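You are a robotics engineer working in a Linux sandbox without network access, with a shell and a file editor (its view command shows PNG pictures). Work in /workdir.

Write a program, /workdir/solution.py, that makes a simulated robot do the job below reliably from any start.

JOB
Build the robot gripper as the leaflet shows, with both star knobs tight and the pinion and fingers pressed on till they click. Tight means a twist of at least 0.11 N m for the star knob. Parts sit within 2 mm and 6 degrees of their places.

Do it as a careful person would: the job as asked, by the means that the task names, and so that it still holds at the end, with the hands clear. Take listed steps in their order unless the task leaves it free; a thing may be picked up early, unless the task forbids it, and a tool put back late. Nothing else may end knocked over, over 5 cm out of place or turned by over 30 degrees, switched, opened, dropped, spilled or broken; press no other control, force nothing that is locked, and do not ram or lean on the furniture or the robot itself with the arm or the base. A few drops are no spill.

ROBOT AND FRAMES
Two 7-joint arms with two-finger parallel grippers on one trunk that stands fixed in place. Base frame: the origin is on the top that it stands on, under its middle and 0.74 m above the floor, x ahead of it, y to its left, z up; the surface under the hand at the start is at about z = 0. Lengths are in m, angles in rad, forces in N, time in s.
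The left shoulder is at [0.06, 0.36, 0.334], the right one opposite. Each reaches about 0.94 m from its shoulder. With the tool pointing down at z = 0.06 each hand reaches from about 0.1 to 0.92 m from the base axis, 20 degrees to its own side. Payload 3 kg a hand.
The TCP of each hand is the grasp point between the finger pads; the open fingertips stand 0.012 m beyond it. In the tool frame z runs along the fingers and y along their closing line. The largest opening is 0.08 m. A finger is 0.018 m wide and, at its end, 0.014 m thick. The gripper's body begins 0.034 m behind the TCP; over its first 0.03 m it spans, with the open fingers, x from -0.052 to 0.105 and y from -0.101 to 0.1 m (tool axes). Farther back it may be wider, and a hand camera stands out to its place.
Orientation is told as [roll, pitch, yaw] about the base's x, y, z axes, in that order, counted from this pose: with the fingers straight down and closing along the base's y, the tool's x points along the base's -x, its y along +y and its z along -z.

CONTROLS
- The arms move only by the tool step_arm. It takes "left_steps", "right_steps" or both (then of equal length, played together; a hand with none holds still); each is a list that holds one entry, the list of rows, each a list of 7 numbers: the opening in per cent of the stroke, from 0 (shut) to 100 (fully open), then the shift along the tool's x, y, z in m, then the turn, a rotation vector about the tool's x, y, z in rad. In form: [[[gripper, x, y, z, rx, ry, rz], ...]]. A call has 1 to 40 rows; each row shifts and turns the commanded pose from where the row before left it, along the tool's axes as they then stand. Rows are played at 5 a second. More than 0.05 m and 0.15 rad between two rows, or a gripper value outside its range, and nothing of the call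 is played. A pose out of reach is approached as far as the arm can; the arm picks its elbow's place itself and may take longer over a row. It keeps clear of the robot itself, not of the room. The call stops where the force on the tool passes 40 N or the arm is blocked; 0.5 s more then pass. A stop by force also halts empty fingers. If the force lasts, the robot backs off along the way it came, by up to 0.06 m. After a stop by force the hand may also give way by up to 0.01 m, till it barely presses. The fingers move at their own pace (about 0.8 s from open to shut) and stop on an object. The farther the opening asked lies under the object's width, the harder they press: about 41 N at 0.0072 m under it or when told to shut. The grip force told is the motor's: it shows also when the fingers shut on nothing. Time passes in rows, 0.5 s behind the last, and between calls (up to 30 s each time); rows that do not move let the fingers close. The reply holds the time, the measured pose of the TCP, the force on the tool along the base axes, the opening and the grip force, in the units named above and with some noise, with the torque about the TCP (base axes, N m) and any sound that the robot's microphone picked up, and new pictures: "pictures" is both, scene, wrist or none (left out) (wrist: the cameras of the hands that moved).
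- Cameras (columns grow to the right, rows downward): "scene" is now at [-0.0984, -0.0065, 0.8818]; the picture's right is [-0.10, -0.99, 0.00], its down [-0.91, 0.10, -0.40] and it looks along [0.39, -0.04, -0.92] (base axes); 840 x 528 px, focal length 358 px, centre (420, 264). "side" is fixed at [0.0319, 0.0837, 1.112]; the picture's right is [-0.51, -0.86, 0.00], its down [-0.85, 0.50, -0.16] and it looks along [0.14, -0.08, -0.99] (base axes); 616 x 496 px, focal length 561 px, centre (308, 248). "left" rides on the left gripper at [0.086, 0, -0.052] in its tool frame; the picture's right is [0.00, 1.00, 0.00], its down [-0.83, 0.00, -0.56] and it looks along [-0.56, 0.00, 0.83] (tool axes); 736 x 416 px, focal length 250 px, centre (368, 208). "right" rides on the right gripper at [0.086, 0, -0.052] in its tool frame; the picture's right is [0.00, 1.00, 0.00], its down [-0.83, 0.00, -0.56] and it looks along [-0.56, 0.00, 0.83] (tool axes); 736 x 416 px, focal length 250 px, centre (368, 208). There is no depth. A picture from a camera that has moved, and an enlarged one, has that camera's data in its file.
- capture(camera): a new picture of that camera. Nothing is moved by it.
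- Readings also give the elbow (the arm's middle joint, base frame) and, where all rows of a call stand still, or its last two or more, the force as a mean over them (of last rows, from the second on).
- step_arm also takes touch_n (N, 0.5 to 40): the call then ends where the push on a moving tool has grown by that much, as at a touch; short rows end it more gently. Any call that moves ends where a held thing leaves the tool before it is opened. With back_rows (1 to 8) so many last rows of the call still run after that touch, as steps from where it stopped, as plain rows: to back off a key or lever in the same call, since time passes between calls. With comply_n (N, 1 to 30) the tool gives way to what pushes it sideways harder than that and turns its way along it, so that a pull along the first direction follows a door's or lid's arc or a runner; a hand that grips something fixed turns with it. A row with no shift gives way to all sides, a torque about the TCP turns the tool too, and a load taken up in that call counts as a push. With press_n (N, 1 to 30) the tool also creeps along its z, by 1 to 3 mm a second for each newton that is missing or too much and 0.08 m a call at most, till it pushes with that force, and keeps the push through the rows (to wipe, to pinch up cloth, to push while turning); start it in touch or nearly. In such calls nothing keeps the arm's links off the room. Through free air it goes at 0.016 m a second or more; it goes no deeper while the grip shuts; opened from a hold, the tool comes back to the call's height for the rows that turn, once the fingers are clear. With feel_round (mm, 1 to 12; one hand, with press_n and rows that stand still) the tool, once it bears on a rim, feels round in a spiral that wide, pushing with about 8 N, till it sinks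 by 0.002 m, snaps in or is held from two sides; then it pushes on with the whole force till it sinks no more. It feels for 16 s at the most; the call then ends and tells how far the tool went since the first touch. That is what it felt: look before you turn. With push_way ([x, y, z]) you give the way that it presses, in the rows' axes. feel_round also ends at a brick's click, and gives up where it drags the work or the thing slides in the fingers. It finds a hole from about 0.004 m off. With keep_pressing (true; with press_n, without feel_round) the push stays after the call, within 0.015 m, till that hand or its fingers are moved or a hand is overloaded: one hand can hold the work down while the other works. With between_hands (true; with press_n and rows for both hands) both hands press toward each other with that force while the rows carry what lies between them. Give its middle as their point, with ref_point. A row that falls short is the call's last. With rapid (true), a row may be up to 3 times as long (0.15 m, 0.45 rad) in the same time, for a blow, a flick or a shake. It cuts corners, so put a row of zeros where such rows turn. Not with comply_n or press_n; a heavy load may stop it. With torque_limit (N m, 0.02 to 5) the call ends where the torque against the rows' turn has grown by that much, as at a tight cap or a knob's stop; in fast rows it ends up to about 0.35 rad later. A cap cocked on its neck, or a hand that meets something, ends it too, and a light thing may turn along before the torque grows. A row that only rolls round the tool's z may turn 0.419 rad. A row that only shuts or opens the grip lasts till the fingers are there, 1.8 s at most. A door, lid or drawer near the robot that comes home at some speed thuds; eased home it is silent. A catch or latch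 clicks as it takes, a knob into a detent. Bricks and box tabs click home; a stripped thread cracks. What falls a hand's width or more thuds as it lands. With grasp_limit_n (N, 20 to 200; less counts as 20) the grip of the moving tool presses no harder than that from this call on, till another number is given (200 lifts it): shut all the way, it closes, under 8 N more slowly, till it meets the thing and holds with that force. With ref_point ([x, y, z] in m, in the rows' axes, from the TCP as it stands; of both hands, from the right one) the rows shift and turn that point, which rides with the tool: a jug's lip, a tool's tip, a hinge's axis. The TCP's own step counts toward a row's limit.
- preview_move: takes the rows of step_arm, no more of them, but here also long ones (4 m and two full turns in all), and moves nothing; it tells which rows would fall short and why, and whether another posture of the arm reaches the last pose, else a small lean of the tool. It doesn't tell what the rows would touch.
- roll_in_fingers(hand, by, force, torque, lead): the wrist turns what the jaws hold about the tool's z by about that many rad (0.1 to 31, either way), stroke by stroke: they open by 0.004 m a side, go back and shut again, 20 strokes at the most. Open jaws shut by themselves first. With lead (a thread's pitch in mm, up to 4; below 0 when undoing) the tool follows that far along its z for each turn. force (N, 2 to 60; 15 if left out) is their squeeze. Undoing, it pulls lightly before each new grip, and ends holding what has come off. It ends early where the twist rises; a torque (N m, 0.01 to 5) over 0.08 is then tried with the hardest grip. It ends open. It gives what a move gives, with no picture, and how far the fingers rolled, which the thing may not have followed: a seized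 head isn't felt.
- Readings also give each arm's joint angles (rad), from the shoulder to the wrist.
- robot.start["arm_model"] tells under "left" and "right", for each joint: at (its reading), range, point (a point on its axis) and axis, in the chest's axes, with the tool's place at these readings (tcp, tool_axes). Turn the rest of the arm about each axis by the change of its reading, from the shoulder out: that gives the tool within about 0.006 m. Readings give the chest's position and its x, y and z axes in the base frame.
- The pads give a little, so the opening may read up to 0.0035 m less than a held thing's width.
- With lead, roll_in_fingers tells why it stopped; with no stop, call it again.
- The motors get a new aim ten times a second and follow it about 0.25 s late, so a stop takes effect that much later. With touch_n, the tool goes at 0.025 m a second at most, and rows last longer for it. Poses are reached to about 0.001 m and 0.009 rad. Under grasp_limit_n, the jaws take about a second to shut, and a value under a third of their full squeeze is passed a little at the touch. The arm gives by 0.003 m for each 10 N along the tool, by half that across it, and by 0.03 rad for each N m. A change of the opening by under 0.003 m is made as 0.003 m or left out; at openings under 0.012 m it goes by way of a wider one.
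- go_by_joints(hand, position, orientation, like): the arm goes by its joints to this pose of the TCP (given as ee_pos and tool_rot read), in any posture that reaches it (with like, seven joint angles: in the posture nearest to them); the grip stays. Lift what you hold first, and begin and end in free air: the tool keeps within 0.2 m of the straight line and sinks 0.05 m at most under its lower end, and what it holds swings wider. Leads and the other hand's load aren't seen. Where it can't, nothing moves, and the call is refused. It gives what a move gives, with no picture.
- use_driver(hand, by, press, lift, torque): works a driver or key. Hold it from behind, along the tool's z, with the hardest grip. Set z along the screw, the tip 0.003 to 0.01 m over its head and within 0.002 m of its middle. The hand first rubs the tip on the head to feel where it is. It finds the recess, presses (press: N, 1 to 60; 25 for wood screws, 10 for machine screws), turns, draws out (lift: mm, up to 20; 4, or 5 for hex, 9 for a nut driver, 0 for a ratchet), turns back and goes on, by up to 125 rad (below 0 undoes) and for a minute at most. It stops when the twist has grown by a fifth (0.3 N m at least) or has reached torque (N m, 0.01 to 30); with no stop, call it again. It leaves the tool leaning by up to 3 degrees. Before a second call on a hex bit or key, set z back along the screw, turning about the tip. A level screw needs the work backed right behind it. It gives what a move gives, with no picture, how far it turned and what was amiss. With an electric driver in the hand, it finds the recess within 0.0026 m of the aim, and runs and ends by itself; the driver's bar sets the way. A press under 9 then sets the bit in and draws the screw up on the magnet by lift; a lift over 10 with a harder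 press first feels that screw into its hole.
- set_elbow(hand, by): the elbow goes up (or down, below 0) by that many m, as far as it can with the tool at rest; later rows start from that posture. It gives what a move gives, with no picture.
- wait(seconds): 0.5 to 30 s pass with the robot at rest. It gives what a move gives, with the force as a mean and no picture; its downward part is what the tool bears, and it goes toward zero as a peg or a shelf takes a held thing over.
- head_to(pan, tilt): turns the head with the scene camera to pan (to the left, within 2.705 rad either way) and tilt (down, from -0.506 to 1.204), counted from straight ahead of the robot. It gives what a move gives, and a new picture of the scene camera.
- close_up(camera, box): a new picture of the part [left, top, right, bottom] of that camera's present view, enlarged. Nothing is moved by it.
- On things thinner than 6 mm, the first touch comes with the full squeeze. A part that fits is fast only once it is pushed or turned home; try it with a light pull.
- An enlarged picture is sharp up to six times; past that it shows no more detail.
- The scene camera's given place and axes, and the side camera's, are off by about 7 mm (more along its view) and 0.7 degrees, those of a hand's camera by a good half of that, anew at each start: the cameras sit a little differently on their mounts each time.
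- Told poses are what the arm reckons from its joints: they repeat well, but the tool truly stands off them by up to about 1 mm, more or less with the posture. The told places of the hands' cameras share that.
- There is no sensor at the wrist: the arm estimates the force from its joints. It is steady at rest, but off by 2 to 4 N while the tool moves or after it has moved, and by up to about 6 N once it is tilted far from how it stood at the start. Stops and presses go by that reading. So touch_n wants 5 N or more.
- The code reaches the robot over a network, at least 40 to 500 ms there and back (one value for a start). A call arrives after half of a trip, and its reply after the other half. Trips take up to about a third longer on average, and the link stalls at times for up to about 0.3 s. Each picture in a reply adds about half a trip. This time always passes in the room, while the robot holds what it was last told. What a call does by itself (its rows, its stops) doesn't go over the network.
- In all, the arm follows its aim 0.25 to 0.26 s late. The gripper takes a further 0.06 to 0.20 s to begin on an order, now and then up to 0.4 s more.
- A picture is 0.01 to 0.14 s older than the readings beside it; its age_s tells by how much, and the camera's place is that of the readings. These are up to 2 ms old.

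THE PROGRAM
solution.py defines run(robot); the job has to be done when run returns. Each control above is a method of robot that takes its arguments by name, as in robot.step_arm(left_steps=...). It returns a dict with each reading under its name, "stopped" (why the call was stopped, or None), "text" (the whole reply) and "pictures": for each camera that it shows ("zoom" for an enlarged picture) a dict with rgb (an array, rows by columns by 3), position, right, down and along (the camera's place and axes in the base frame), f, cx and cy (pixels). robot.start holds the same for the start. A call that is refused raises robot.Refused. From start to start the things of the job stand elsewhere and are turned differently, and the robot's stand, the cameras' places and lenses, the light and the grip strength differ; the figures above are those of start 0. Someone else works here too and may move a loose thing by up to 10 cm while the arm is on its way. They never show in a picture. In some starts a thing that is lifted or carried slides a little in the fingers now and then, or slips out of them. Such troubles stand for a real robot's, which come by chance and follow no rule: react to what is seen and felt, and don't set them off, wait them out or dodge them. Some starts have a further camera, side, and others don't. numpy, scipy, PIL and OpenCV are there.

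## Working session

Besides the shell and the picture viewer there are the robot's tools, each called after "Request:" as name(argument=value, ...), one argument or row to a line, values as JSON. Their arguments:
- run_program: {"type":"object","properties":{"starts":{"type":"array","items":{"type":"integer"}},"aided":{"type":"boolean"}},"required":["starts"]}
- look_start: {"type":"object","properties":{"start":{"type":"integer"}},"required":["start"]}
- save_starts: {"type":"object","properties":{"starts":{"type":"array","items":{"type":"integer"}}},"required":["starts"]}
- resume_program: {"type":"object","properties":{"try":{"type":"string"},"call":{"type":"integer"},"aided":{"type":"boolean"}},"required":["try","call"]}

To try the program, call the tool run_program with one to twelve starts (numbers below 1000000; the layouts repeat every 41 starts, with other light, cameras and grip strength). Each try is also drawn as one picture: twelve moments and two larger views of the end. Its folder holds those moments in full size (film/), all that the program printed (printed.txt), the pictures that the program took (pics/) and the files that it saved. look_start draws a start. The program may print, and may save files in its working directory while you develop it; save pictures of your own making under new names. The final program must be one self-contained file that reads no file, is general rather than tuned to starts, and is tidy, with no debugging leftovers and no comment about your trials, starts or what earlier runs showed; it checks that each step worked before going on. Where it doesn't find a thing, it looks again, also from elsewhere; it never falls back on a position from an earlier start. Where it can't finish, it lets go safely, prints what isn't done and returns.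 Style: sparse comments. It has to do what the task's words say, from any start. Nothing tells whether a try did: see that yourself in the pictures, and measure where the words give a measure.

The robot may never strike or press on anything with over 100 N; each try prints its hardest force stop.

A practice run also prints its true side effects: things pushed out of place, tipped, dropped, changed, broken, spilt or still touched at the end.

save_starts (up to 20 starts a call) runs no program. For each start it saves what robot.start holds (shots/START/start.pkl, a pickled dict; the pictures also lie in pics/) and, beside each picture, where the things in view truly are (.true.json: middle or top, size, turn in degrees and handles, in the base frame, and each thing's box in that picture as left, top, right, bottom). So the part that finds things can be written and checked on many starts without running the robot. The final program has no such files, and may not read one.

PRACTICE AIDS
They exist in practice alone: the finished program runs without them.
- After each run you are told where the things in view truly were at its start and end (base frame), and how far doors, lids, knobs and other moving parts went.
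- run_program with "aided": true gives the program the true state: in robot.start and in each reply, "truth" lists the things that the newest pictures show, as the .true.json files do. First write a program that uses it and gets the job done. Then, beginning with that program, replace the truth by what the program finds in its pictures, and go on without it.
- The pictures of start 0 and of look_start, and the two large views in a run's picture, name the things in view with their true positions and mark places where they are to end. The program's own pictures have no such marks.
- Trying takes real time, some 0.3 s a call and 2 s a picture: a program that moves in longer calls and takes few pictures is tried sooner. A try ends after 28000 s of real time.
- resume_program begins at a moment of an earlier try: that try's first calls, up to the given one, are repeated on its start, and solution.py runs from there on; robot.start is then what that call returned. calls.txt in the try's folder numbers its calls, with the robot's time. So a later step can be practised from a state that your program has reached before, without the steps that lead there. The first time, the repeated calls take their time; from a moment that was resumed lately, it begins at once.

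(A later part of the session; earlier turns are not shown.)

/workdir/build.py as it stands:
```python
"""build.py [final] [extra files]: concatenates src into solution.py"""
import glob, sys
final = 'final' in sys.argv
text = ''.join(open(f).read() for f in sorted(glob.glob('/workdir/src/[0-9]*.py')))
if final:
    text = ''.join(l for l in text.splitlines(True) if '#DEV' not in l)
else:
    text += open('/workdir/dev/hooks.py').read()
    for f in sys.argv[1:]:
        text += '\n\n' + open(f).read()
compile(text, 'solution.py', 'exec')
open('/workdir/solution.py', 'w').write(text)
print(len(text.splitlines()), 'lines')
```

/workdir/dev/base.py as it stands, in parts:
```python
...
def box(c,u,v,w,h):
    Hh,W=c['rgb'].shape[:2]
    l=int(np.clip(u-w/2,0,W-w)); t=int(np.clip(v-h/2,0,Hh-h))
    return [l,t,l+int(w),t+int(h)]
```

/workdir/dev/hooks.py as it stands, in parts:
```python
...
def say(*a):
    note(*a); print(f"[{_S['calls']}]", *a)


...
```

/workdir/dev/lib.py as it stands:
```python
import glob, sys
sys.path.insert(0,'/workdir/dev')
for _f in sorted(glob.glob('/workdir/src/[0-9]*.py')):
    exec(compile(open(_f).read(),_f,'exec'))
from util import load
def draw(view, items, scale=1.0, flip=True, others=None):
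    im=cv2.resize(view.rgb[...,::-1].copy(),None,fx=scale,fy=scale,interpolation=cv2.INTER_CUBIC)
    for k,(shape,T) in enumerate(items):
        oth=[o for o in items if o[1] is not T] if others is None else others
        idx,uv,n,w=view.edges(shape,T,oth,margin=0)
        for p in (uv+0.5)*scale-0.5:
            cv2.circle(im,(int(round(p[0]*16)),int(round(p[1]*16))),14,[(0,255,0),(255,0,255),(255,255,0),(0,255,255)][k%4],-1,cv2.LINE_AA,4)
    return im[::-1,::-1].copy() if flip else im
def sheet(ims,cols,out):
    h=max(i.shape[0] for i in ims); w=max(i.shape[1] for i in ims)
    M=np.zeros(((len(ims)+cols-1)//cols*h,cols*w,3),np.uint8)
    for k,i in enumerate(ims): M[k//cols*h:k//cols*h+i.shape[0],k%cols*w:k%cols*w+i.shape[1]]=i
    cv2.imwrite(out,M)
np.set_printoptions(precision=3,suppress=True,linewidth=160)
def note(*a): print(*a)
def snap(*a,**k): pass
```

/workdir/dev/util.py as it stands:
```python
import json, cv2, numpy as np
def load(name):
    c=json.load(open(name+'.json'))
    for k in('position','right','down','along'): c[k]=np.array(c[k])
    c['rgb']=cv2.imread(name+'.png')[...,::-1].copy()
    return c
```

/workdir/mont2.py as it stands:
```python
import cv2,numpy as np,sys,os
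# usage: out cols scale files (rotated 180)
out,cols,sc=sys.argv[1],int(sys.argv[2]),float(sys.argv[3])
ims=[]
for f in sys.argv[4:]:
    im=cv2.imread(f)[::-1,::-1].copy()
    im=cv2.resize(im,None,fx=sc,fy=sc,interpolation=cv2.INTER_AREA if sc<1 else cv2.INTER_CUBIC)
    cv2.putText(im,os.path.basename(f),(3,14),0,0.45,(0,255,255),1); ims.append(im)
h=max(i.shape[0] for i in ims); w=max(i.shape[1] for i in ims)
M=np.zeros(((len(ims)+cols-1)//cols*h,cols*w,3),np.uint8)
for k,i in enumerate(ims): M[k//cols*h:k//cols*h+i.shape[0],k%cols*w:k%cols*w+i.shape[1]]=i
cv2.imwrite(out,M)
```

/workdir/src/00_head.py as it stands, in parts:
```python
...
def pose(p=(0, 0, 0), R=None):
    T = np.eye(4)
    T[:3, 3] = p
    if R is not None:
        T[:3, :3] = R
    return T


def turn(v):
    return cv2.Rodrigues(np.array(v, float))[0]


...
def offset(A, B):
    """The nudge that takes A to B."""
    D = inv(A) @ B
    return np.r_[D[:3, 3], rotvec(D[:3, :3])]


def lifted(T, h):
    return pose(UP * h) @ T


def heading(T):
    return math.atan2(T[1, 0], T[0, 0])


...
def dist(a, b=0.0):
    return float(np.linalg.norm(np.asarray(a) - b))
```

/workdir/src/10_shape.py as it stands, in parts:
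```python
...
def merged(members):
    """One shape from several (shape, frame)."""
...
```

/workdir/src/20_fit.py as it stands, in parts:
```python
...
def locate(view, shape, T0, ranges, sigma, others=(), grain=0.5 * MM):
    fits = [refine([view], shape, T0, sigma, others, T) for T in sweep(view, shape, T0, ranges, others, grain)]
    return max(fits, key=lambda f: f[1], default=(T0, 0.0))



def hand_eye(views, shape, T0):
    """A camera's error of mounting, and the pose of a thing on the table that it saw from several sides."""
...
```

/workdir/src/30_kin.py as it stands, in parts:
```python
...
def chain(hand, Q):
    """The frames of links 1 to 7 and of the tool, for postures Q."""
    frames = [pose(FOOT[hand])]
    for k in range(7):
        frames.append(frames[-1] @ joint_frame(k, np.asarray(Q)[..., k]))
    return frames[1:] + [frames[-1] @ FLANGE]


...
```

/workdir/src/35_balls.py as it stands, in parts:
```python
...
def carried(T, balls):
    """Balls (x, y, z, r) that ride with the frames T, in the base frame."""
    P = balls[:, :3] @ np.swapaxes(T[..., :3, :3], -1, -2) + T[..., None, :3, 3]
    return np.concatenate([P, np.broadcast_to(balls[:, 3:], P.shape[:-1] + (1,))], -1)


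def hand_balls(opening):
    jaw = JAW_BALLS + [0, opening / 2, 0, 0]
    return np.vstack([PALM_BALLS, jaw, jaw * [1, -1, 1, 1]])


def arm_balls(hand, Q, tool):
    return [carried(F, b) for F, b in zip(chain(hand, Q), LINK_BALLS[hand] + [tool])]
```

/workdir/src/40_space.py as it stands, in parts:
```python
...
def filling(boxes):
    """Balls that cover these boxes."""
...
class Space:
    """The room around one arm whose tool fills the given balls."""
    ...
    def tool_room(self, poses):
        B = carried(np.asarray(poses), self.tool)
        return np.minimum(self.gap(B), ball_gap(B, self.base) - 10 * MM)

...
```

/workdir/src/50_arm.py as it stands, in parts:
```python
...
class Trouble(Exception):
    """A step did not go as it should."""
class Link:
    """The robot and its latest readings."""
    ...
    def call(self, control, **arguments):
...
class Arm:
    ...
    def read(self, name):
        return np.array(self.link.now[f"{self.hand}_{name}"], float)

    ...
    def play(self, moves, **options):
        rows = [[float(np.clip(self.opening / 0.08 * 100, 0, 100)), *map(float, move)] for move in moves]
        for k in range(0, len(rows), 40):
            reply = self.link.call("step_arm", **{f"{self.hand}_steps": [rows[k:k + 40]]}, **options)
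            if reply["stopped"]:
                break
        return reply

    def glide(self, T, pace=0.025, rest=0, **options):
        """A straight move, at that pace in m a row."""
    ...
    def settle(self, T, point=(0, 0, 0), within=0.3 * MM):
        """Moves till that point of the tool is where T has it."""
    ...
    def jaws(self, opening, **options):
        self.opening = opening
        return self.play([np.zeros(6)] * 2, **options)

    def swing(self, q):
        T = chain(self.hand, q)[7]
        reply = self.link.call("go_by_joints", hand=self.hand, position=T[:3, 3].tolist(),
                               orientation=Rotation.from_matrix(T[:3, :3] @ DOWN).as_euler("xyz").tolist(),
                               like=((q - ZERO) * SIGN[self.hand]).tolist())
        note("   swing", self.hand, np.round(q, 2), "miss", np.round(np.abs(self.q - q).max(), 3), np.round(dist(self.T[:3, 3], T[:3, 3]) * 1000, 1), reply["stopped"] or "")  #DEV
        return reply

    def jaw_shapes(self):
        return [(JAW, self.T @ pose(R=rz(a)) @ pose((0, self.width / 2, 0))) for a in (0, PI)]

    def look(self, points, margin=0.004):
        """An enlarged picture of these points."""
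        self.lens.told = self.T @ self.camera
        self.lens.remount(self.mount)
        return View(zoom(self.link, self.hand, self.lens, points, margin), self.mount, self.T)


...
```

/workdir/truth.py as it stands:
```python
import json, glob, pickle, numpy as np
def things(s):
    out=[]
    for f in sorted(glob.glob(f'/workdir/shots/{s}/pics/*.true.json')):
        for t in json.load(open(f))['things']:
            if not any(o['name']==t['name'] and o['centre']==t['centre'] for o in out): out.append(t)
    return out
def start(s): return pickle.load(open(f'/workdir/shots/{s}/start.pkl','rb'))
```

```bash
cd /workdir; cat > src/60_rig.py <<'EOF'


# ---------------------------------------------------------------- the table and the two arms

PARKED = {"left": np.array([0.9, -0.7, 0, -2.5, 0, 1.8, 0.8]), "right": np.array([-0.9, -0.7, 0, -2.5, 0, 1.8, 0.8])}
MAST = [box(at(), -110, 95, -45, 45, 0, 120), box(at(), -160, 20, -40, 40, 120, 1000)]
RISE = 0.07


class Thing:
    def __init__(self, kind, T):
        self.kind, self.shape, self.T = kind, SHAPES[kind], T
        self.members = [(kind, np.eye(4))]

    def boxes(self, T=None):
        T = self.T if T is None else T
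        return [box(T @ seat, *b) for kind, seat in self.members for b in BULK[kind]]

    def points(self, T=None):
        corners = list(itertools.product(*zip(self.shape.low, self.shape.high)))
        return put(self.T if T is None else T, corners)

    @property
    def middle(self):
        return put(self.T, self.shape.middle)

    def take_in(self, kind, seat):
        self.members.append((kind, seat))
        self.shape = merged([(SHAPES[k], S) for k, S in self.members])


class Rig:
    def __init__(self, robot):
        self.link = Link(robot)
        self.arms = [Arm(self.link, hand) for hand in HANDS]
        self.things, self.furniture = [], list(MAST)

    def other(self, arm):
        return self.arms[arm is self.arms[0]]

    def space(self, arm, opening=None, load=None, skip=(), parked=False):
        """The room for an arm with that opening and load, the other arm being where it is or parked."""
        tool = hand_balls(arm.opening if opening is None else opening)
        if load is not None:
            tool = np.vstack([tool, load])
        other = self.other(arm)
        balls = arm_balls(other.hand, PARKED[other.hand] if parked else other.q, hand_balls(0.08))
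        balls = np.vstack(balls + [carried(pose(FOOT[other.hand]), BASE_BALLS)]) + [0, 0, 0, 10 * MM]
        held = [a.load for a in self.arms]
        boxes = [b for t in self.things if t not in skip and t not in held for b in t.boxes()]
        return Space(arm.hand, tool, boxes + self.furniture, balls)

    def travel(self, arm, q):
        load = arm.load and filling(arm.load.boxes(arm.hold))
        route = self.space(arm, load=load).route(arm.q, q)
        if route is None:
            raise Trouble(f"the {arm.hand} arm finds no free way")
        for via in route:
            pieces = math.ceil((np.abs(via - arm.q) / [1.0, 1.0, 1.2, 1.2, 1.6, 1.6, 6]).max())
            for step in np.linspace(arm.q, via, pieces + 1)[1:]:
                if arm.swing(step)["stopped"]:
                    raise Trouble(f"the {arm.hand} arm was stopped on its way")

    def park(self, arm):
        if dist(arm.q, PARKED[arm.hand]) > 0.2:
            self.travel(arm, PARKED[arm.hand])

    def engage(self, arm, q):
        self.park(self.other(arm))
        self.travel(arm, q)

    def viewpoints(self, arm, P, height, yaws):
        """(cost, posture, yaw) for upright poses of the hand from which its camera sees P."""
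        space, found = self.space(arm, parked=True), []
        for yaw in yaws:
            T = pose(P + UP * height, rz(yaw) @ DOWN) @ pose((0.35 * height - 0.07, 0, 0))
            stance = space.tool_room(T) > 0.015 and space.stance([T])
            if stance:
                found.append((*stance, yaw))
        return found

    def calibrate(self, arm, thing):
        options = self.viewpoints(arm, thing.middle, 0.11, np.arange(12) * PI / 6)
        sets = list(itertools.combinations(options, 4))
        if not sets:
            raise Trouble(f"the {arm.hand} hand can't look round the {thing.kind}")
        best = min(sets, key=lambda s: sum(o[0] for o in s) + 2 * abs(sum(np.exp(1j * o[2]) for o in s)))
        views = []
        for _, q, _ in sorted(best, key=lambda o: o[1][6], reverse=bool(arm.q[6] > 0)):
            self.engage(arm, q)
            views.append(arm.look(thing.points(), 0.012))
        result = hand_eye(views, thing.shape, thing.T)
        if result is None:
            raise Trouble(f"the {thing.kind} wasn't where it had been seen")
        arm.mount, thing.T = result
EOF
cat > dev/x0.py <<'EOF'
NAMES = {"gripper body": "body", "servo": "servo", "slotted cover": "cover", "toothed rack": "rack", "spacer": "spacer",
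         "finger tip": "tip", "pinion": "pinion", "star knob": "knob", "gripper finger": "finger"}


def from_truth(rig, truth):
    for t in truth:
        c, yaw = np.array(t["centre"]), math.radians(t["yaw"])
        if t["name"] in NAMES:
            kind = NAMES[t["name"]]
            R = rz(yaw)
            if kind == "finger" and t["tilt"] > 45: R = rz(yaw) @ turn((0, math.radians(t["tilt"]), 0))
            rig.things.append(Thing(kind, pose(c - R @ SHAPES[kind].middle, R)))
        elif t["name"] == "leaflet":
            F = pose((c[0], c[1], 0), rz(yaw))
            for s in (0, PI):
                rig.furniture.append(box(F @ at(yaw=s) @ pose((0, -0.0965, 0), turn((-math.radians(20), 0, 0))), -210, 210, 0, 4, 0, 282))
        else:
            sx, sy, _ = np.array(t["size"]) * 500
            rig.furniture.append(box(pose((c[0], c[1], 0), rz(yaw)), -sx, sx, -sy, sy, 0, t["foot_top_z"][1] * 1000))


def tool_at(x, y, z, yaw):
    return at(x, y, z, yaw) @ pose(R=DOWN)


SPEC = {  # grips, width, seats, height where contact begins above the seat
    "servo": ([tool_at(0, 0, 38, a) for a in (0, PI)], 20, 27),
    "pinion": ([tool_at(0, 0, 13, PI / 16 + k * PI / 8) for k in range(16)], 26.2, 8),
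    "rack": ([tool_at(30, 0, 30.5, a) for a in (0, PI)], 7, 16),
    "spacer": ([tool_at(0, 0, 20, k * PI / 8) for k in range(16)], 12, 30),
    "cover": ([tool_at(0, 0, 10, a) for a in (0, PI)], 56, 18),
    "knob": ([tool_at(0, 0, 15, k * PI / 3) for k in range(6)], 18.4, 7),
    "finger": ([tool_at(0, 0, 28.6, a) for a in (0, PI)], 14, 12),
    "tip": ([tool_at(0, 0, 22, a + PI / 2) for a in (0, PI)], 14.7, 24)}
SPINS = {"pinion": 16, "spacer": 16, "knob": 6, "tip": 2, "cover": 2}


def lane(space, T, rise):
    path = [lifted(T, h) for h in np.linspace(rise, 0, 6)]
    room = space.tool_room(path).min()
    stance = room > 0.001 and space.stance([path[0], path[-1]])
    return stance and (stance[0] + 2 * max(1 - room / 0.015, 0) ** 2, stance[1])


def plan(rig, kind, seat, body, arms):
    grips, width, depth = SPEC[kind]
    best = None
    for arm in arms:
        for thing in [t for t in rig.things if t.kind == kind]:
            sp = rig.space(arm, (width + 12) * MM, skip=[thing], parked=True)
            sb = rig.space(arm, (width + 8) * MM, skip=[thing, body], parked=True)
            n = SPINS.get(kind, 1)
            for G in grips:
                a = lane(sp, thing.T @ G, RISE)
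                if not a: continue
                for k in range(n):
                    S = seat @ at(yaw=2 * PI * k / n)
                    if abs(math.sin(heading(S @ G))) > 0.3 and kind not in ("tip", "knob"): continue
                    b = lane(sb, body.T @ S @ G, depth * MM + 0.05)
                    if b:
                        c = a[0] + b[0] + 0.1 * dist(a[1], b[1])
                        if best is None or c < best[0]: best = (c, arm, thing, G, S, a[1], b[1])
    return best


def on_table(view, thing, others=(), reach=0.004):
    up = thing.T[:3, :3].T @ UP
    if up[2] > 0.99:
        spin = 0 if thing.kind == "spacer" else 0.06
        return locate(view, thing.shape, thing.T, (reach, reach, 0, 0, 0, spin), (0.01, 0.01, 0.0004, 0, 0, 3 * spin), others)
    return locate(view, thing.shape, thing.T, (0, reach, reach, 0.06, 0, 0), (0.002, 0.01, 0.01, 0.2, 0.02, 0.02), others)


def pick(rig, arm, thing, G, width, q, **kw):
    if abs(arm.opening - (width + 12) * MM) > MM: arm.jaws((width + 12) * MM)
    rig.engage(arm, q)
    view = arm.look(thing.points())
    T, quality = on_table(view, thing, arm.jaw_shapes())
    snap("pick_" + thing.kind, view, [(thing.shape, T)], arm.jaw_shapes())
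    say("pick", thing.kind, arm.hand, round(quality, 2), np.round(offset(thing.T, T) * 1000, 1))
    thing.T = T
    arm.glide(lifted(T @ G, 0.012))
    arm.settle(T @ G)
    arm.jaws(0.0, **kw)
    say(" width", arm.width, arm.read("grasp_force"), "F", arm.read("contact_force"))
    arm.load, arm.hold = thing, inv(arm.T) @ T
    arm.glide(lifted(arm.T, RISE))


def see_held(arm, view):
    thing = arm.load
    spin = 0 if thing.kind == "spacer" else 1
    return locate(view, thing.shape, arm.T @ arm.hold, (0.001, 0.001, 0.001, 0, 0, 0), (0.002, 0.002, 0.0007, 0.02, 0.02, 0.03 * spin), arm.jaw_shapes())


def aim(rig, arm, body, S, extra=0.03):
    thing = arm.load
    view = arm.look(np.vstack([thing.points(arm.T @ arm.hold), thing.points(body.T @ S)]), extra)
    Th, qh = see_held(arm, view)
    Tb, qb = on_table(view, body, arm.jaw_shapes() + [(thing.shape, Th)], 0.002)
    snap("aim_" + thing.kind, view, [(body.shape, Tb), (thing.shape, Th)], arm.jaw_shapes())
    say(" aim", round(qh, 2), np.round(offset(arm.T @ arm.hold, Th) * 1000, 2), round(qb, 2), np.round(offset(body.T, Tb) * 1000, 2))
    arm.hold = inv(arm.T) @ Th
    if qb > 0.4: body.T = Tb


def state(arm, body, S):
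    return f"off {np.round(offset(body.T @ S, arm.T @ arm.hold) * 1000, 1)} F {arm.read('contact_force')} M {arm.read('ft_torque')} w {arm.width}"


def bring(rig, kind, seat, body, arms=None, **kw):
    c, arm, thing, G, S, qa, qb = plan(rig, kind, seat, body, arms or rig.arms)
    grips, width, depth = SPEC[kind]
    pick(rig, arm, thing, G, width, qa, **kw)
    rig.travel(arm, qb)
    aim(rig, arm, body, S)
    arm.glide(lifted(body.T @ S, (depth + 5) * MM) @ inv(arm.hold), 0.015, 1)
    aim(rig, arm, body, S)
    arm.settle(lifted(body.T @ S, (depth + 2) * MM) @ inv(arm.hold))
    say(" over", state(arm, body, S))
    return arm, thing, S


def leave(rig, arm, body, S, width, rise=0.07):
    thing = arm.load
    arm.jaws((width + 8) * MM)
    arm.load = None
    rig.things.remove(thing)
    arm.glide(lifted(arm.T, rise))
    view = arm.look(body.points())
    body.T, qb = on_table(view, body, arm.jaw_shapes() + [(thing.shape, body.T @ S)], 0.003)
    spin = 0 if thing.kind == "spacer" else 1
    T, q = locate(view, thing.shape, body.T @ S, (0.002, 0.002, 0.004, 0, 0, 0.1 * spin * (thing.kind in ("knob", "pinion"))), (0.002, 0.002, 0.005, 0.03, 0.03, 0.2 * spin), arm.jaw_shapes() + [(body.shape, body.T)])
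    snap("left_" + thing.kind, view, [(body.shape, body.T), (thing.shape, T)], arm.jaw_shapes())
    say(" left", thing.kind, round(qb, 2), round(q, 2), np.round(offset(body.T @ S, T) * 1000, 2))
    body.take_in(thing.kind, S)
EOF
cat > dev/x1.py <<'EOF'
def run(robot):
    rig = Rig(robot)
    from_truth(rig, robot.start["truth"])
    body = [t for t in rig.things if t.kind == "body"][0]
    for arm in rig.arms: rig.park(arm)
    rig.link.call("capture", camera="scene")
    for arm in rig.arms:
        rig.calibrate(arm, body)
        say("mount", arm.mount * 1000, body.T[:3, 3] * 1000, heading(body.T))
    arm, thing, S = bring(rig, "servo", at(-10, 0, 4), body)
    r = arm.glide(lifted(body.T @ S, 0.008) @ inv(arm.hold), 0.002, 2, touch_n=8)
    say(" in", state(arm, body, S), r["stopped"])
    leave(rig, arm, body, S, 20)
    arm, thing, S = bring(rig, "pinion", at(0, 0, 38), body)
    r = arm.glide(lifted(body.T @ S, -0.002) @ inv(arm.hold), 0.001, 0, touch_n=6)
    say(" in", state(arm, body, S), r["stopped"])
    for f in (10, 16, 22, 30):
        r = arm.play([np.zeros(6)] * 8, press_n=f)
        say(" press", f, state(arm, body, S), r["stopped"], r["text"][-200:] if "click" in r["text"] else "")
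        if "click" in r["text"]: break
    leave(rig, arm, body, S, 26)
    for seat in (at(0, -19, 30), at(0, 19, 30, PI)):
        arm, thing, S = bring(rig, "rack", seat, body)
        r = arm.glide(lifted(body.T @ S, -0.001) @ inv(arm.hold), 0.001, 2, touch_n=6)
        say(" in", state(arm, body, S), r["stopped"])
        leave(rig, arm, body, S, 7)
    for seat in (at(64, 0, 30), at(-64, 0, 30)):
        arm, thing, S = bring(rig, "spacer", seat, body)
        r = arm.glide(lifted(body.T @ S, 0.0005) @ inv(arm.hold), 0.002, 2, touch_n=6)
        say(" in", state(arm, body, S), r["stopped"])
        leave(rig, arm, body, S, 12)
    arm, thing, S = bring(rig, "cover", at(0, 0, 48), body)
    r = arm.glide(lifted(body.T @ S, -0.001) @ inv(arm.hold), 0.001, 2, touch_n=6)
    say(" in", state(arm, body, S), r["stopped"])
    leave(rig, arm, body, S, 56)
    arm, thing, S = bring(rig, "knob", at(64, 0, 53), body)
    r = arm.glide(lifted(body.T @ S, 0.002) @ inv(arm.hold), 0.0007, 2, touch_n=5)
    say(" in", state(arm, body, S), r["stopped"])
    pickle.dump(dict(hand=arm.hand, hold=arm.hold, S=S, body=body.T, mounts=[a.mount for a in rig.arms], members=body.members), open("state.pkl", "wb"))
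    say("knob set")
    for k in range(3):
        r = rig.link.call("roll_in_fingers", hand=arm.hand, by=31, force=15, torque=0.15, lead=0.8)
        say(" roll", state(arm, body, S), r["text"][-400:])
        snap("roll", arm.look(body.points()), [(body.shape, body.T)])
        if "twist" in r["text"]: break
    leave(rig, arm, body, S, 22)
EOF
python build.py dev/x0.py dev/x1.py
cat > dev/t9.py <<'EOF'
from lib import *
sys.path.insert(0,'/workdir')
from truth import *
import time
exec(open('x0.py').read())
def trace(*a): pass
class R:
    Refused=KeyError
    def __init__(s,n): s.start=start(n)
for s in (6,):
    rig=Rig(R(s)); from_truth(rig,things(s)); body=rig.things[0]
    for arm in rig.arms:
        t=time.time(); print(rig.space(arm).route(arm.q,PARKED[arm.hand]),time.time()-t, chain(arm.hand,PARKED[arm.hand])[7][:3,3])
        print([(round(o[0],2),round(o[2],2)) for o in rig.viewpoints(arm,body.middle,0.11,np.arange(12)*PI/6)])
    for kind,seat in [('servo',at(-10,0,4)),('pinion',at(0,0,38)),('rack',at(0,-19,30)),('rack',at(0,19,30,PI)),('spacer',at(64,0,30)),('cover',at(0,0,48)),('knob',at(64,0,53))]:
        t=time.time(); p=plan(rig,kind,seat,body,rig.arms); print(kind,p and (round(p[0],2),p[1].hand,p[5],p[6]),round(time.time()-t,2))
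EOF
cd dev; python t9.py
```

```text
1116 lines
[array([ 0.9, -0.7,  0. , -2.5,  0. ,  1.8,  0.8])] 0.017213821411132812 [0.271 0.627 0.415]
[(0.08, np.float64(0.0)), (0.08, np.float64(0.52)), (0.1, np.float64(1.05)), (0.12, np.float64(1.57)), (0.14, np.float64(2.09)), (0.64, np.float64(2.62)), (0.23, np.float64(3.14)), (0.14, np.float64(3.67)), (0.12, np.float64(4.19)), (0.11, np.float64(4.71)), (0.09, np.float64(5.24)), (0.08, np.float64(5.76))]
[array([-0.9, -0.7,  0. , -2.5,  0. ,  1.8,  0.8])] 0.009069681167602539 [ 0.271 -0.627  0.415]
[(0.11, np.float64(0.0)), (0.08, np.float64(0.52)), (0.1, np.float64(1.05)), (0.14, np.float64(1.57)), (0.24, np.float64(2.09)), (0.4, np.float64(2.62)), (0.56, np.float64(3.14)), (0.66, np.float64(3.67)), (0.83, np.float64(4.19)), (0.68, np.float64(4.71)), (0.33, np.float64(5.24)), (0.19, np.float64(5.76))]
servo (0.48, 'right', array([ 0.832,  0.189,  0.307, -2.531, -0.136,  2.708, -0.75 ]), array([ 0.595, -0.086,  0.009, -2.868,  0.002,  2.782, -0.55 ])) 0.03
pinion (0.48, 'right', array([ 0.941,  0.39 ,  0.183, -2.292, -0.153,  2.671,  0.1  ]), array([ 0.373, -0.043,  0.267, -2.859,  0.036,  2.817, -0.35 ])) 0.5
rack (0.26, 'left', array([-0.83 ,  0.151, -0.167, -2.617,  0.068,  2.764,  0.25 ]), array([-0.827,  0.355, -0.182, -2.19 ,  0.111,  2.536,  0.9  ])) 0.05
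rack (0.51, 'left', array([-0.83 ,  0.151, -0.167, -2.617,  0.068,  2.764,  0.25 ]), array([-0.878,  0.484, -0.221, -1.98 ,  0.16 ,  2.448, -2.35 ])) 0.05
spacer (0.2, 'left', array([-0.503,  0.117, -0.158, -2.72 ,  0.061,  2.835,  0.6  ]), array([-0.73 ,  0.271, -0.296, -2.322,  0.147,  2.577,  0.85 ])) 0.46
cover None 0.0
knob (0.33, 'left', array([-0.749,  0.368, -0.513, -2.391,  0.408,  2.681,  1.05 ]), array([-0.746,  0.282, -0.279, -2.322,  0.147,  2.589,  0.85 ])) 0.33
```

```bash
cd /workdir; python - <<'EOF'
from truth import *
import numpy as np, collections
for s in range(41):
    T=things(s); g=lambda n:[t for t in T if n in t['name']]
    c=g('slotted')[0]; L=g('leaflet')
    cnt=collections.Counter(t['name'] for t in T); n=sum(v for k,v in cnt.items() if k.split()[-1] in('body','servo','rack','spacer','tip','pinion','knob','finger') or k=='slotted cover')
    if not L: print(s,'no leaflet',n); continue
    L=L[0]; a=np.radians(L['yaw']); d=np.array(c['centre'][:2])-L['centre'][:2]
    u=d@[np.cos(a),np.sin(a)]; v=d@[-np.sin(a),np.cos(a)]
    print(s,n,'cover',c['centre'][:2],c['yaw'],'along leaflet %.0f'%(u*1000),'clear mm %.0f'%((-v-0.0965+0.065*0.364-0.101)*1000), [ (t['centre'][:2],t['yaw']) for t in g('carton')])
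EOF
```

```text
0 14 cover [0.425, -0.285] -90.0 along leaflet 192 clear mm 17 [([0.46, -0.576], -85.0)]
1 14 cover [0.425, -0.335] -90.0 along leaflet 185 clear mm 25 [([0.46, -0.626], -85.0)]
2 14 cover [0.433, -0.725] -93.0 along leaflet 201 clear mm -19 []
3 14 cover [0.325, -0.185] -90.0 along leaflet 106 clear mm 31 []
4 14 cover [0.427, -0.284] -90.0 along leaflet 184 clear mm 23 [([0.46, -0.576], -85.0)]
5 14 cover [0.435, -0.049] -93.0 along leaflet 199 clear mm 15 [([0.46, -0.326], -85.0)]
6 14 cover [0.379, -0.32] -87.0 along leaflet 101 clear mm -10 [([0.41, -0.626], -85.0)]
7 14 cover [0.425, -0.435] -90.0 along leaflet 169 clear mm 36 [([0.46, -0.726], -85.0)]
8 14 cover [0.425, -0.235] -90.0 along leaflet 223 clear mm 24 []
9 14 cover [0.375, -0.235] -90.0 along leaflet 149 clear mm 31 []
10 14 cover [0.425, -0.235] -90.0 along leaflet 282 clear mm -16 [([0.46, -0.526], -85.0)]
11 14 cover [0.425, -0.135] -90.0 along leaflet 139 clear mm 25 []
12 14 cover [0.425, -0.185] -90.0 along leaflet 198 clear mm 29 []
13 14 cover [0.375, -0.185] -90.0 along leaflet 185 clear mm 33 []
14 14 cover [0.378, -0.283] -86.0 along leaflet 148 clear mm 28 [([0.41, -0.576], -85.0)]
15 14 cover [0.381, -0.198] -87.0 along leaflet 188 clear mm 22 []
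16 14 cover [0.425, -0.235] -90.0 along leaflet 200 clear mm 18 [([0.46, -0.526], -85.0)]
17 14 cover [0.426, -0.324] -90.0 along leaflet 203 clear mm 12 [([0.46, -0.626], -85.0)]
18 14 cover [0.425, -0.135] -90.0 along leaflet 311 clear mm -17 [([0.46, -0.426], -85.0)]
19 14 cover [0.434, -0.048] -89.0 along leaflet 197 clear mm 20 []
20 14 cover [0.425, -0.135] -90.0 along leaflet 102 clear mm 13 []
21 14 cover [0.433, -0.124] -89.0 along leaflet 183 clear mm 28 [([0.46, -0.426], -85.0)]
22 14 cover [0.382, -0.297] -90.0 along leaflet 264 clear mm 19 [([0.41, -0.576], -85.0)]
23 14 cover [0.425, -0.235] -90.0 along leaflet 184 clear mm 21 [([0.46, -0.526], -85.0)]
24 14 cover [0.432, -0.124] -91.0 along leaflet 62 clear mm -20 []
25 14 cover [0.423, -0.233] -92.0 along leaflet 150 clear mm 34 [([0.46, -0.526], -85.0)]
26 13 cover [0.425, -0.335] -90.0 along leaflet 185 clear mm 25 [([0.46, -0.626], -85.0), ([0.46, -0.62], -92.0)]
27 14 cover [0.425, -0.135] -90.0 along leaflet 185 clear mm 25 []
28 14 cover [0.321, -0.235] -91.0 along leaflet 152 clear mm 38 []
29 14 cover [0.428, -0.335] -96.0 along leaflet 152 clear mm 12 []
30 14 cover [0.435, -0.273] -92.0 along leaflet 224 clear mm 18 [([0.46, -0.576], -85.0)]
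31 14 cover [0.425, -0.235] -90.0 along leaflet 146 clear mm 25 [([0.46, -0.526], -85.0)]
32 14 cover [0.427, -0.149] -86.0 along leaflet 174 clear mm 23 []
33 14 cover [0.42, -0.123] -85.0 along leaflet 205 clear mm 18 []
34 14 cover [0.43, -0.123] -92.0 along leaflet 187 clear mm 23 []
35 14 cover [0.42, -0.135] -86.0 along leaflet 191 clear mm 40 [([0.46, -0.426], -85.0)]
36 14 cover [0.425, -0.135] -90.0 along leaflet 185 clear mm 25 []
37 14 cover [0.375, -0.135] -90.0 along leaflet 94 clear mm 17 [([0.41, -0.426], -85.0)]
38 14 cover [0.425, -0.335] -90.0 along leaflet 135 clear mm -5 [([0.46, -0.626], -85.0)]
39 no leaflet 14
40 14 cover [0.425, -0.285] -90.0 along leaflet 208 clear mm 7 [([0.46, -0.576], -85.0)]
```

```bash
cd /workdir; python mont2.py v/a.png 2 1 runs/010_start0/cover_[0-3].png
```

```text
(no output)
```

View /workdir/v/a.png

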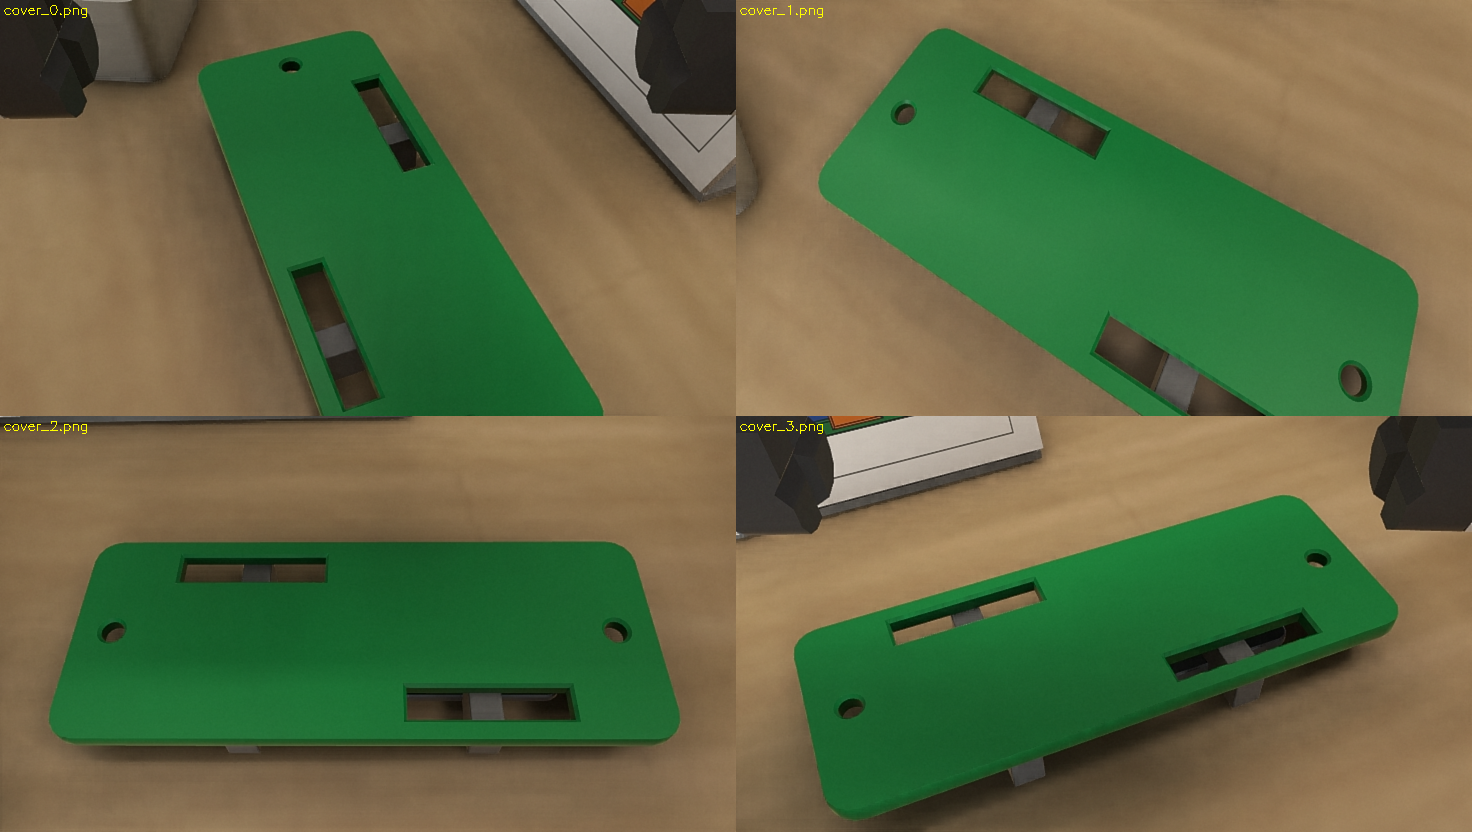

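```bash
cd /workdir/dev; cat > t9.py <<'EOF'
from lib import *
sys.path.insert(0,'/workdir')
from truth import *
import time
exec(open('x0.py').read())
def trace(*a): pass
class R:
    Refused=KeyError
    def __init__(s,n): s.start=start(n)
for s in (3,9,12,14,23,25,28,31,37):
    rig=Rig(R(s)); from_truth(rig,things(s)); body=rig.things[0]; out=[]
    for kind,seat in [('servo',at(-10,0,4)),('pinion',at(0,0,38)),('rack',at(0,-19,30)),('rack',at(0,19,30,PI)),('spacer',at(64,0,30)),('spacer',at(-64,0,30)),('cover',at(0,0,48)),('knob',at(64,0,53)),('knob',at(-64,0,53))]:
        p=plan(rig,kind,seat,body,rig.arms); out.append(p and (round(float(p[0]),1),p[1].hand[0]))
        if p: rig.things.remove(p[2])
    print(s,out)
EOF
python t9.py
```

```text
3 [None, None, (1.1, 'r'), (2.5, 'l'), (0.2, 'r'), (1.9, 'r'), (2.2, 'l'), (0.2, 'r'), None]
9 [(0.4, 'l'), (1.1, 'r'), (0.3, 'l'), (0.3, 'r'), (0.5, 'l'), (1.2, 'r'), (0.4, 'l'), (0.2, 'l'), (0.3, 'r')]
12 [None, (0.2, 'l'), (1.8, 'r'), None, (0.6, 'l'), (0.4, 'r'), (0.4, 'l'), (0.5, 'l'), (0.8, 'l')]
14 [(0.9, 'l'), (3.2, 'l'), None, (0.6, 'l'), None, (0.3, 'l'), (0.7, 'l'), None, (0.3, 'l')]
23 [(0.5, 'l'), (0.2, 'l'), (0.3, 'l'), None, (0.2, 'l'), (0.2, 'l'), (0.4, 'l'), (0.2, 'l'), None]
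25 [(0.4, 'r'), (1.2, 'r'), (0.2, 'r'), (0.4, 'r'), (0.2, 'l'), (0.3, 'l'), (0.2, 'r'), (0.3, 'l'), (0.6, 'l')]
28 [None, (1.9, 'l'), (0.3, 'r'), None, (0.3, 'r'), (2.1, 'r'), (1.1, 'l'), (2.1, 'l'), None]
31 [(0.2, 'r'), (0.5, 'r'), (0.2, 'l'), None, (0.1, 'l'), (0.3, 'l'), (0.2, 'r'), (0.9, 'r'), (1.5, 'l')]
37 [(0.5, 'r'), (0.3, 'l'), (4.1, 'r'), None, (2.3, 'l'), (1.3, 'r'), (0.3, 'l'), (0.7, 'l'), None]
```

Request:
run_program(
  starts=[25],
  aided=true,
)

```text
start 25: the program crashed; ended at 121 s after 66 calls; force stops 1, the hardest at 51 N; side effects: gr servo is still touched; gr pinion is still touched; picture: runs/011_start25/film.png
truly, at the start (base frame, m): gripper body middle [0.403, -0.102, 0.03], turned -5.0 degrees; servo middle [0.26, 0.26, 0.021], turned 31.0 degrees; slotted cover middle [0.423, -0.233, 0.015], turned -92.0 degrees; toothed rack middle [0.271, 0.112, 0.018], turned -22.0 degrees; spacer middle [0.23, 0.001, 0.009], turned -39.0 degrees; finger tip middle [0.205, -0.152, 0.014], turned -165.0 degrees; toothed rack middle [0.338, 0.028, 0.018], turned 50.0 degrees; spacer middle [0.26, -0.074, 0.009], turned 111.0 degrees; finger tip middle [0.225, -0.292, 0.014], turned -57.0 degrees; pinion middle [0.188, 0.208, 0.004], turned -87.0 degrees; star knob middle [0.384, -0.031, 0.007], turned 2.0 degrees; gripper finger middle [0.155, 0.055, 0.007], turned 86.0 degrees; star knob middle [0.165, -0.142, 0.007], turned 10.0 degrees; gripper finger middle [0.227, -0.392, 0.007], turned -45.0 degrees; leaflet middle [0.625, -0.076, 0.133], turned -88.0 degrees; carton of orange filament middle [0.46, -0.526, 0.105], turned -85.0 degrees
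truly, at the end (base frame, m): gripper body middle [0.403, -0.102, 0.03], turned -5.0 degrees; servo middle [0.391, -0.1, 0.039], turned -4.0 degrees; slotted cover middle [0.423, -0.233, 0.015], turned -92.0 degrees; toothed rack middle [0.271, 0.112, 0.018], turned -22.0 degrees; spacer middle [0.23, 0.001, 0.009], turned -39.0 degrees; finger tip middle [0.205, -0.152, 0.014], turned -165.0 degrees; toothed rack middle [0.338, 0.028, 0.018], turned 50.0 degrees; spacer middle [0.26, -0.074, 0.009], turned 111.0 degrees; finger tip middle [0.225, -0.292, 0.014], turned -57.0 degrees; pinion middle [0.404, -0.1, 0.065], turned -117.0 degrees; star knob middle [0.384, -0.031, 0.007], turned 2.0 degrees; gripper finger middle [0.155, 0.055, 0.007], turned 86.0 degrees; star knob middle [0.165, -0.142, 0.007], turned 10.0 degrees; gripper finger middle [0.227, -0.392, 0.007], turned -45.0 degrees; leaflet middle [0.625, -0.076, 0.133], turned -88.0 degrees; carton of grey filament middle [0.46, -0.52, 0.035], turned -92.0 degrees
[13] mount [-0.188 -0.983 -7.344  6.343  7.658  5.274] [ 403.45  -101.825   -0.65 ] -0.07667977468109677
[26] mount [-2.434 -0.958 -4.627  4.627 -5.592 -2.06 ] [ 401.978 -101.597   -0.65 ] -0.07843186022483377
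[29] pick servo right 0.66 [-0.7  0.3 -0.6  0.   0.   3.6]
[35]  width 0.0194 26.9 F [ 0.4 -0.3 -0.4]
[38]  aim 0.64 [-1.42  0.01 -0.58  3.41 16.72 -5.44] 0.58 [ 0.15 -0.09 -0.29  0.    0.   -0.26]
[40]  aim 0.59 [-0.74  0.56 -0.31  1.05  5.93 -9.99] 0.71 [-0.01  0.09  0.18  0.    0.    0.08]
[44]  over off [ 0.1  0.2 29.7  4.4  1.7 -0.3] F [ 0.4 -2.7 -2.1] M [ 0.38  0.07 -0.06] w 0.0194
[45]  in off [ 0.7  0.6 24.8  4.5 -0.3 -0.3] F [-1.  -2.7  0. ] M [ 0.41  0.01 -0.13] w 0.0194 stopped in row 5 (right hand): the force on the tool changed by as much as was asked; the commanded pose now lies on the row's line, as far along as the tool got
[48]  left servo 0.67 0.35 [-0.06  0.2   7.24  2.   14.03 -8.62]
[51] pick pinion right 0.79 [ 0.7 -0.1 -0.4  0.   0.  -7.7]
[57]  width 0.0253 27.6 F [ 0.1 -1.8 -0.6]
[60]  aim 0.58 [ 0.    0.08 -0.21 -2.56  3.98 -0.8 ] 0.57 [ 0.38 -0.04 -0.05  0.    0.   -0.6 ]
[62]  aim 0.3 [ -0.12  -0.01   0.23  22.64   5.5  -18.59] 0.55 [-0.35 -0.09  0.05  0.    0.    0.24]
Traceback (most recent call last):
  File "solution.py", line 1084, in run
    arm, thing, S = bring(rig, "pinion", at(0, 0, 38), body)
                    ~~~~~^^^^^^^^^^^^^^^^^^^^^^^^^^^^^^^^^^^
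  File "solution.py", line 1051, in bring
    arm.settle(lifted(body.T @ S, (depth + 2) * MM) @ inv(arm.hold))
    ~~~~~~~~~~^^^^^^^^^^^^^^^^^^^^^^^^^^^^^^^^^^^^^^^^^^^^^^^^^^^^^^
  File "solution.py", line 769, in settle
    raise Trouble("the hand met something")
<run_path>.Trouble: the hand met something
```

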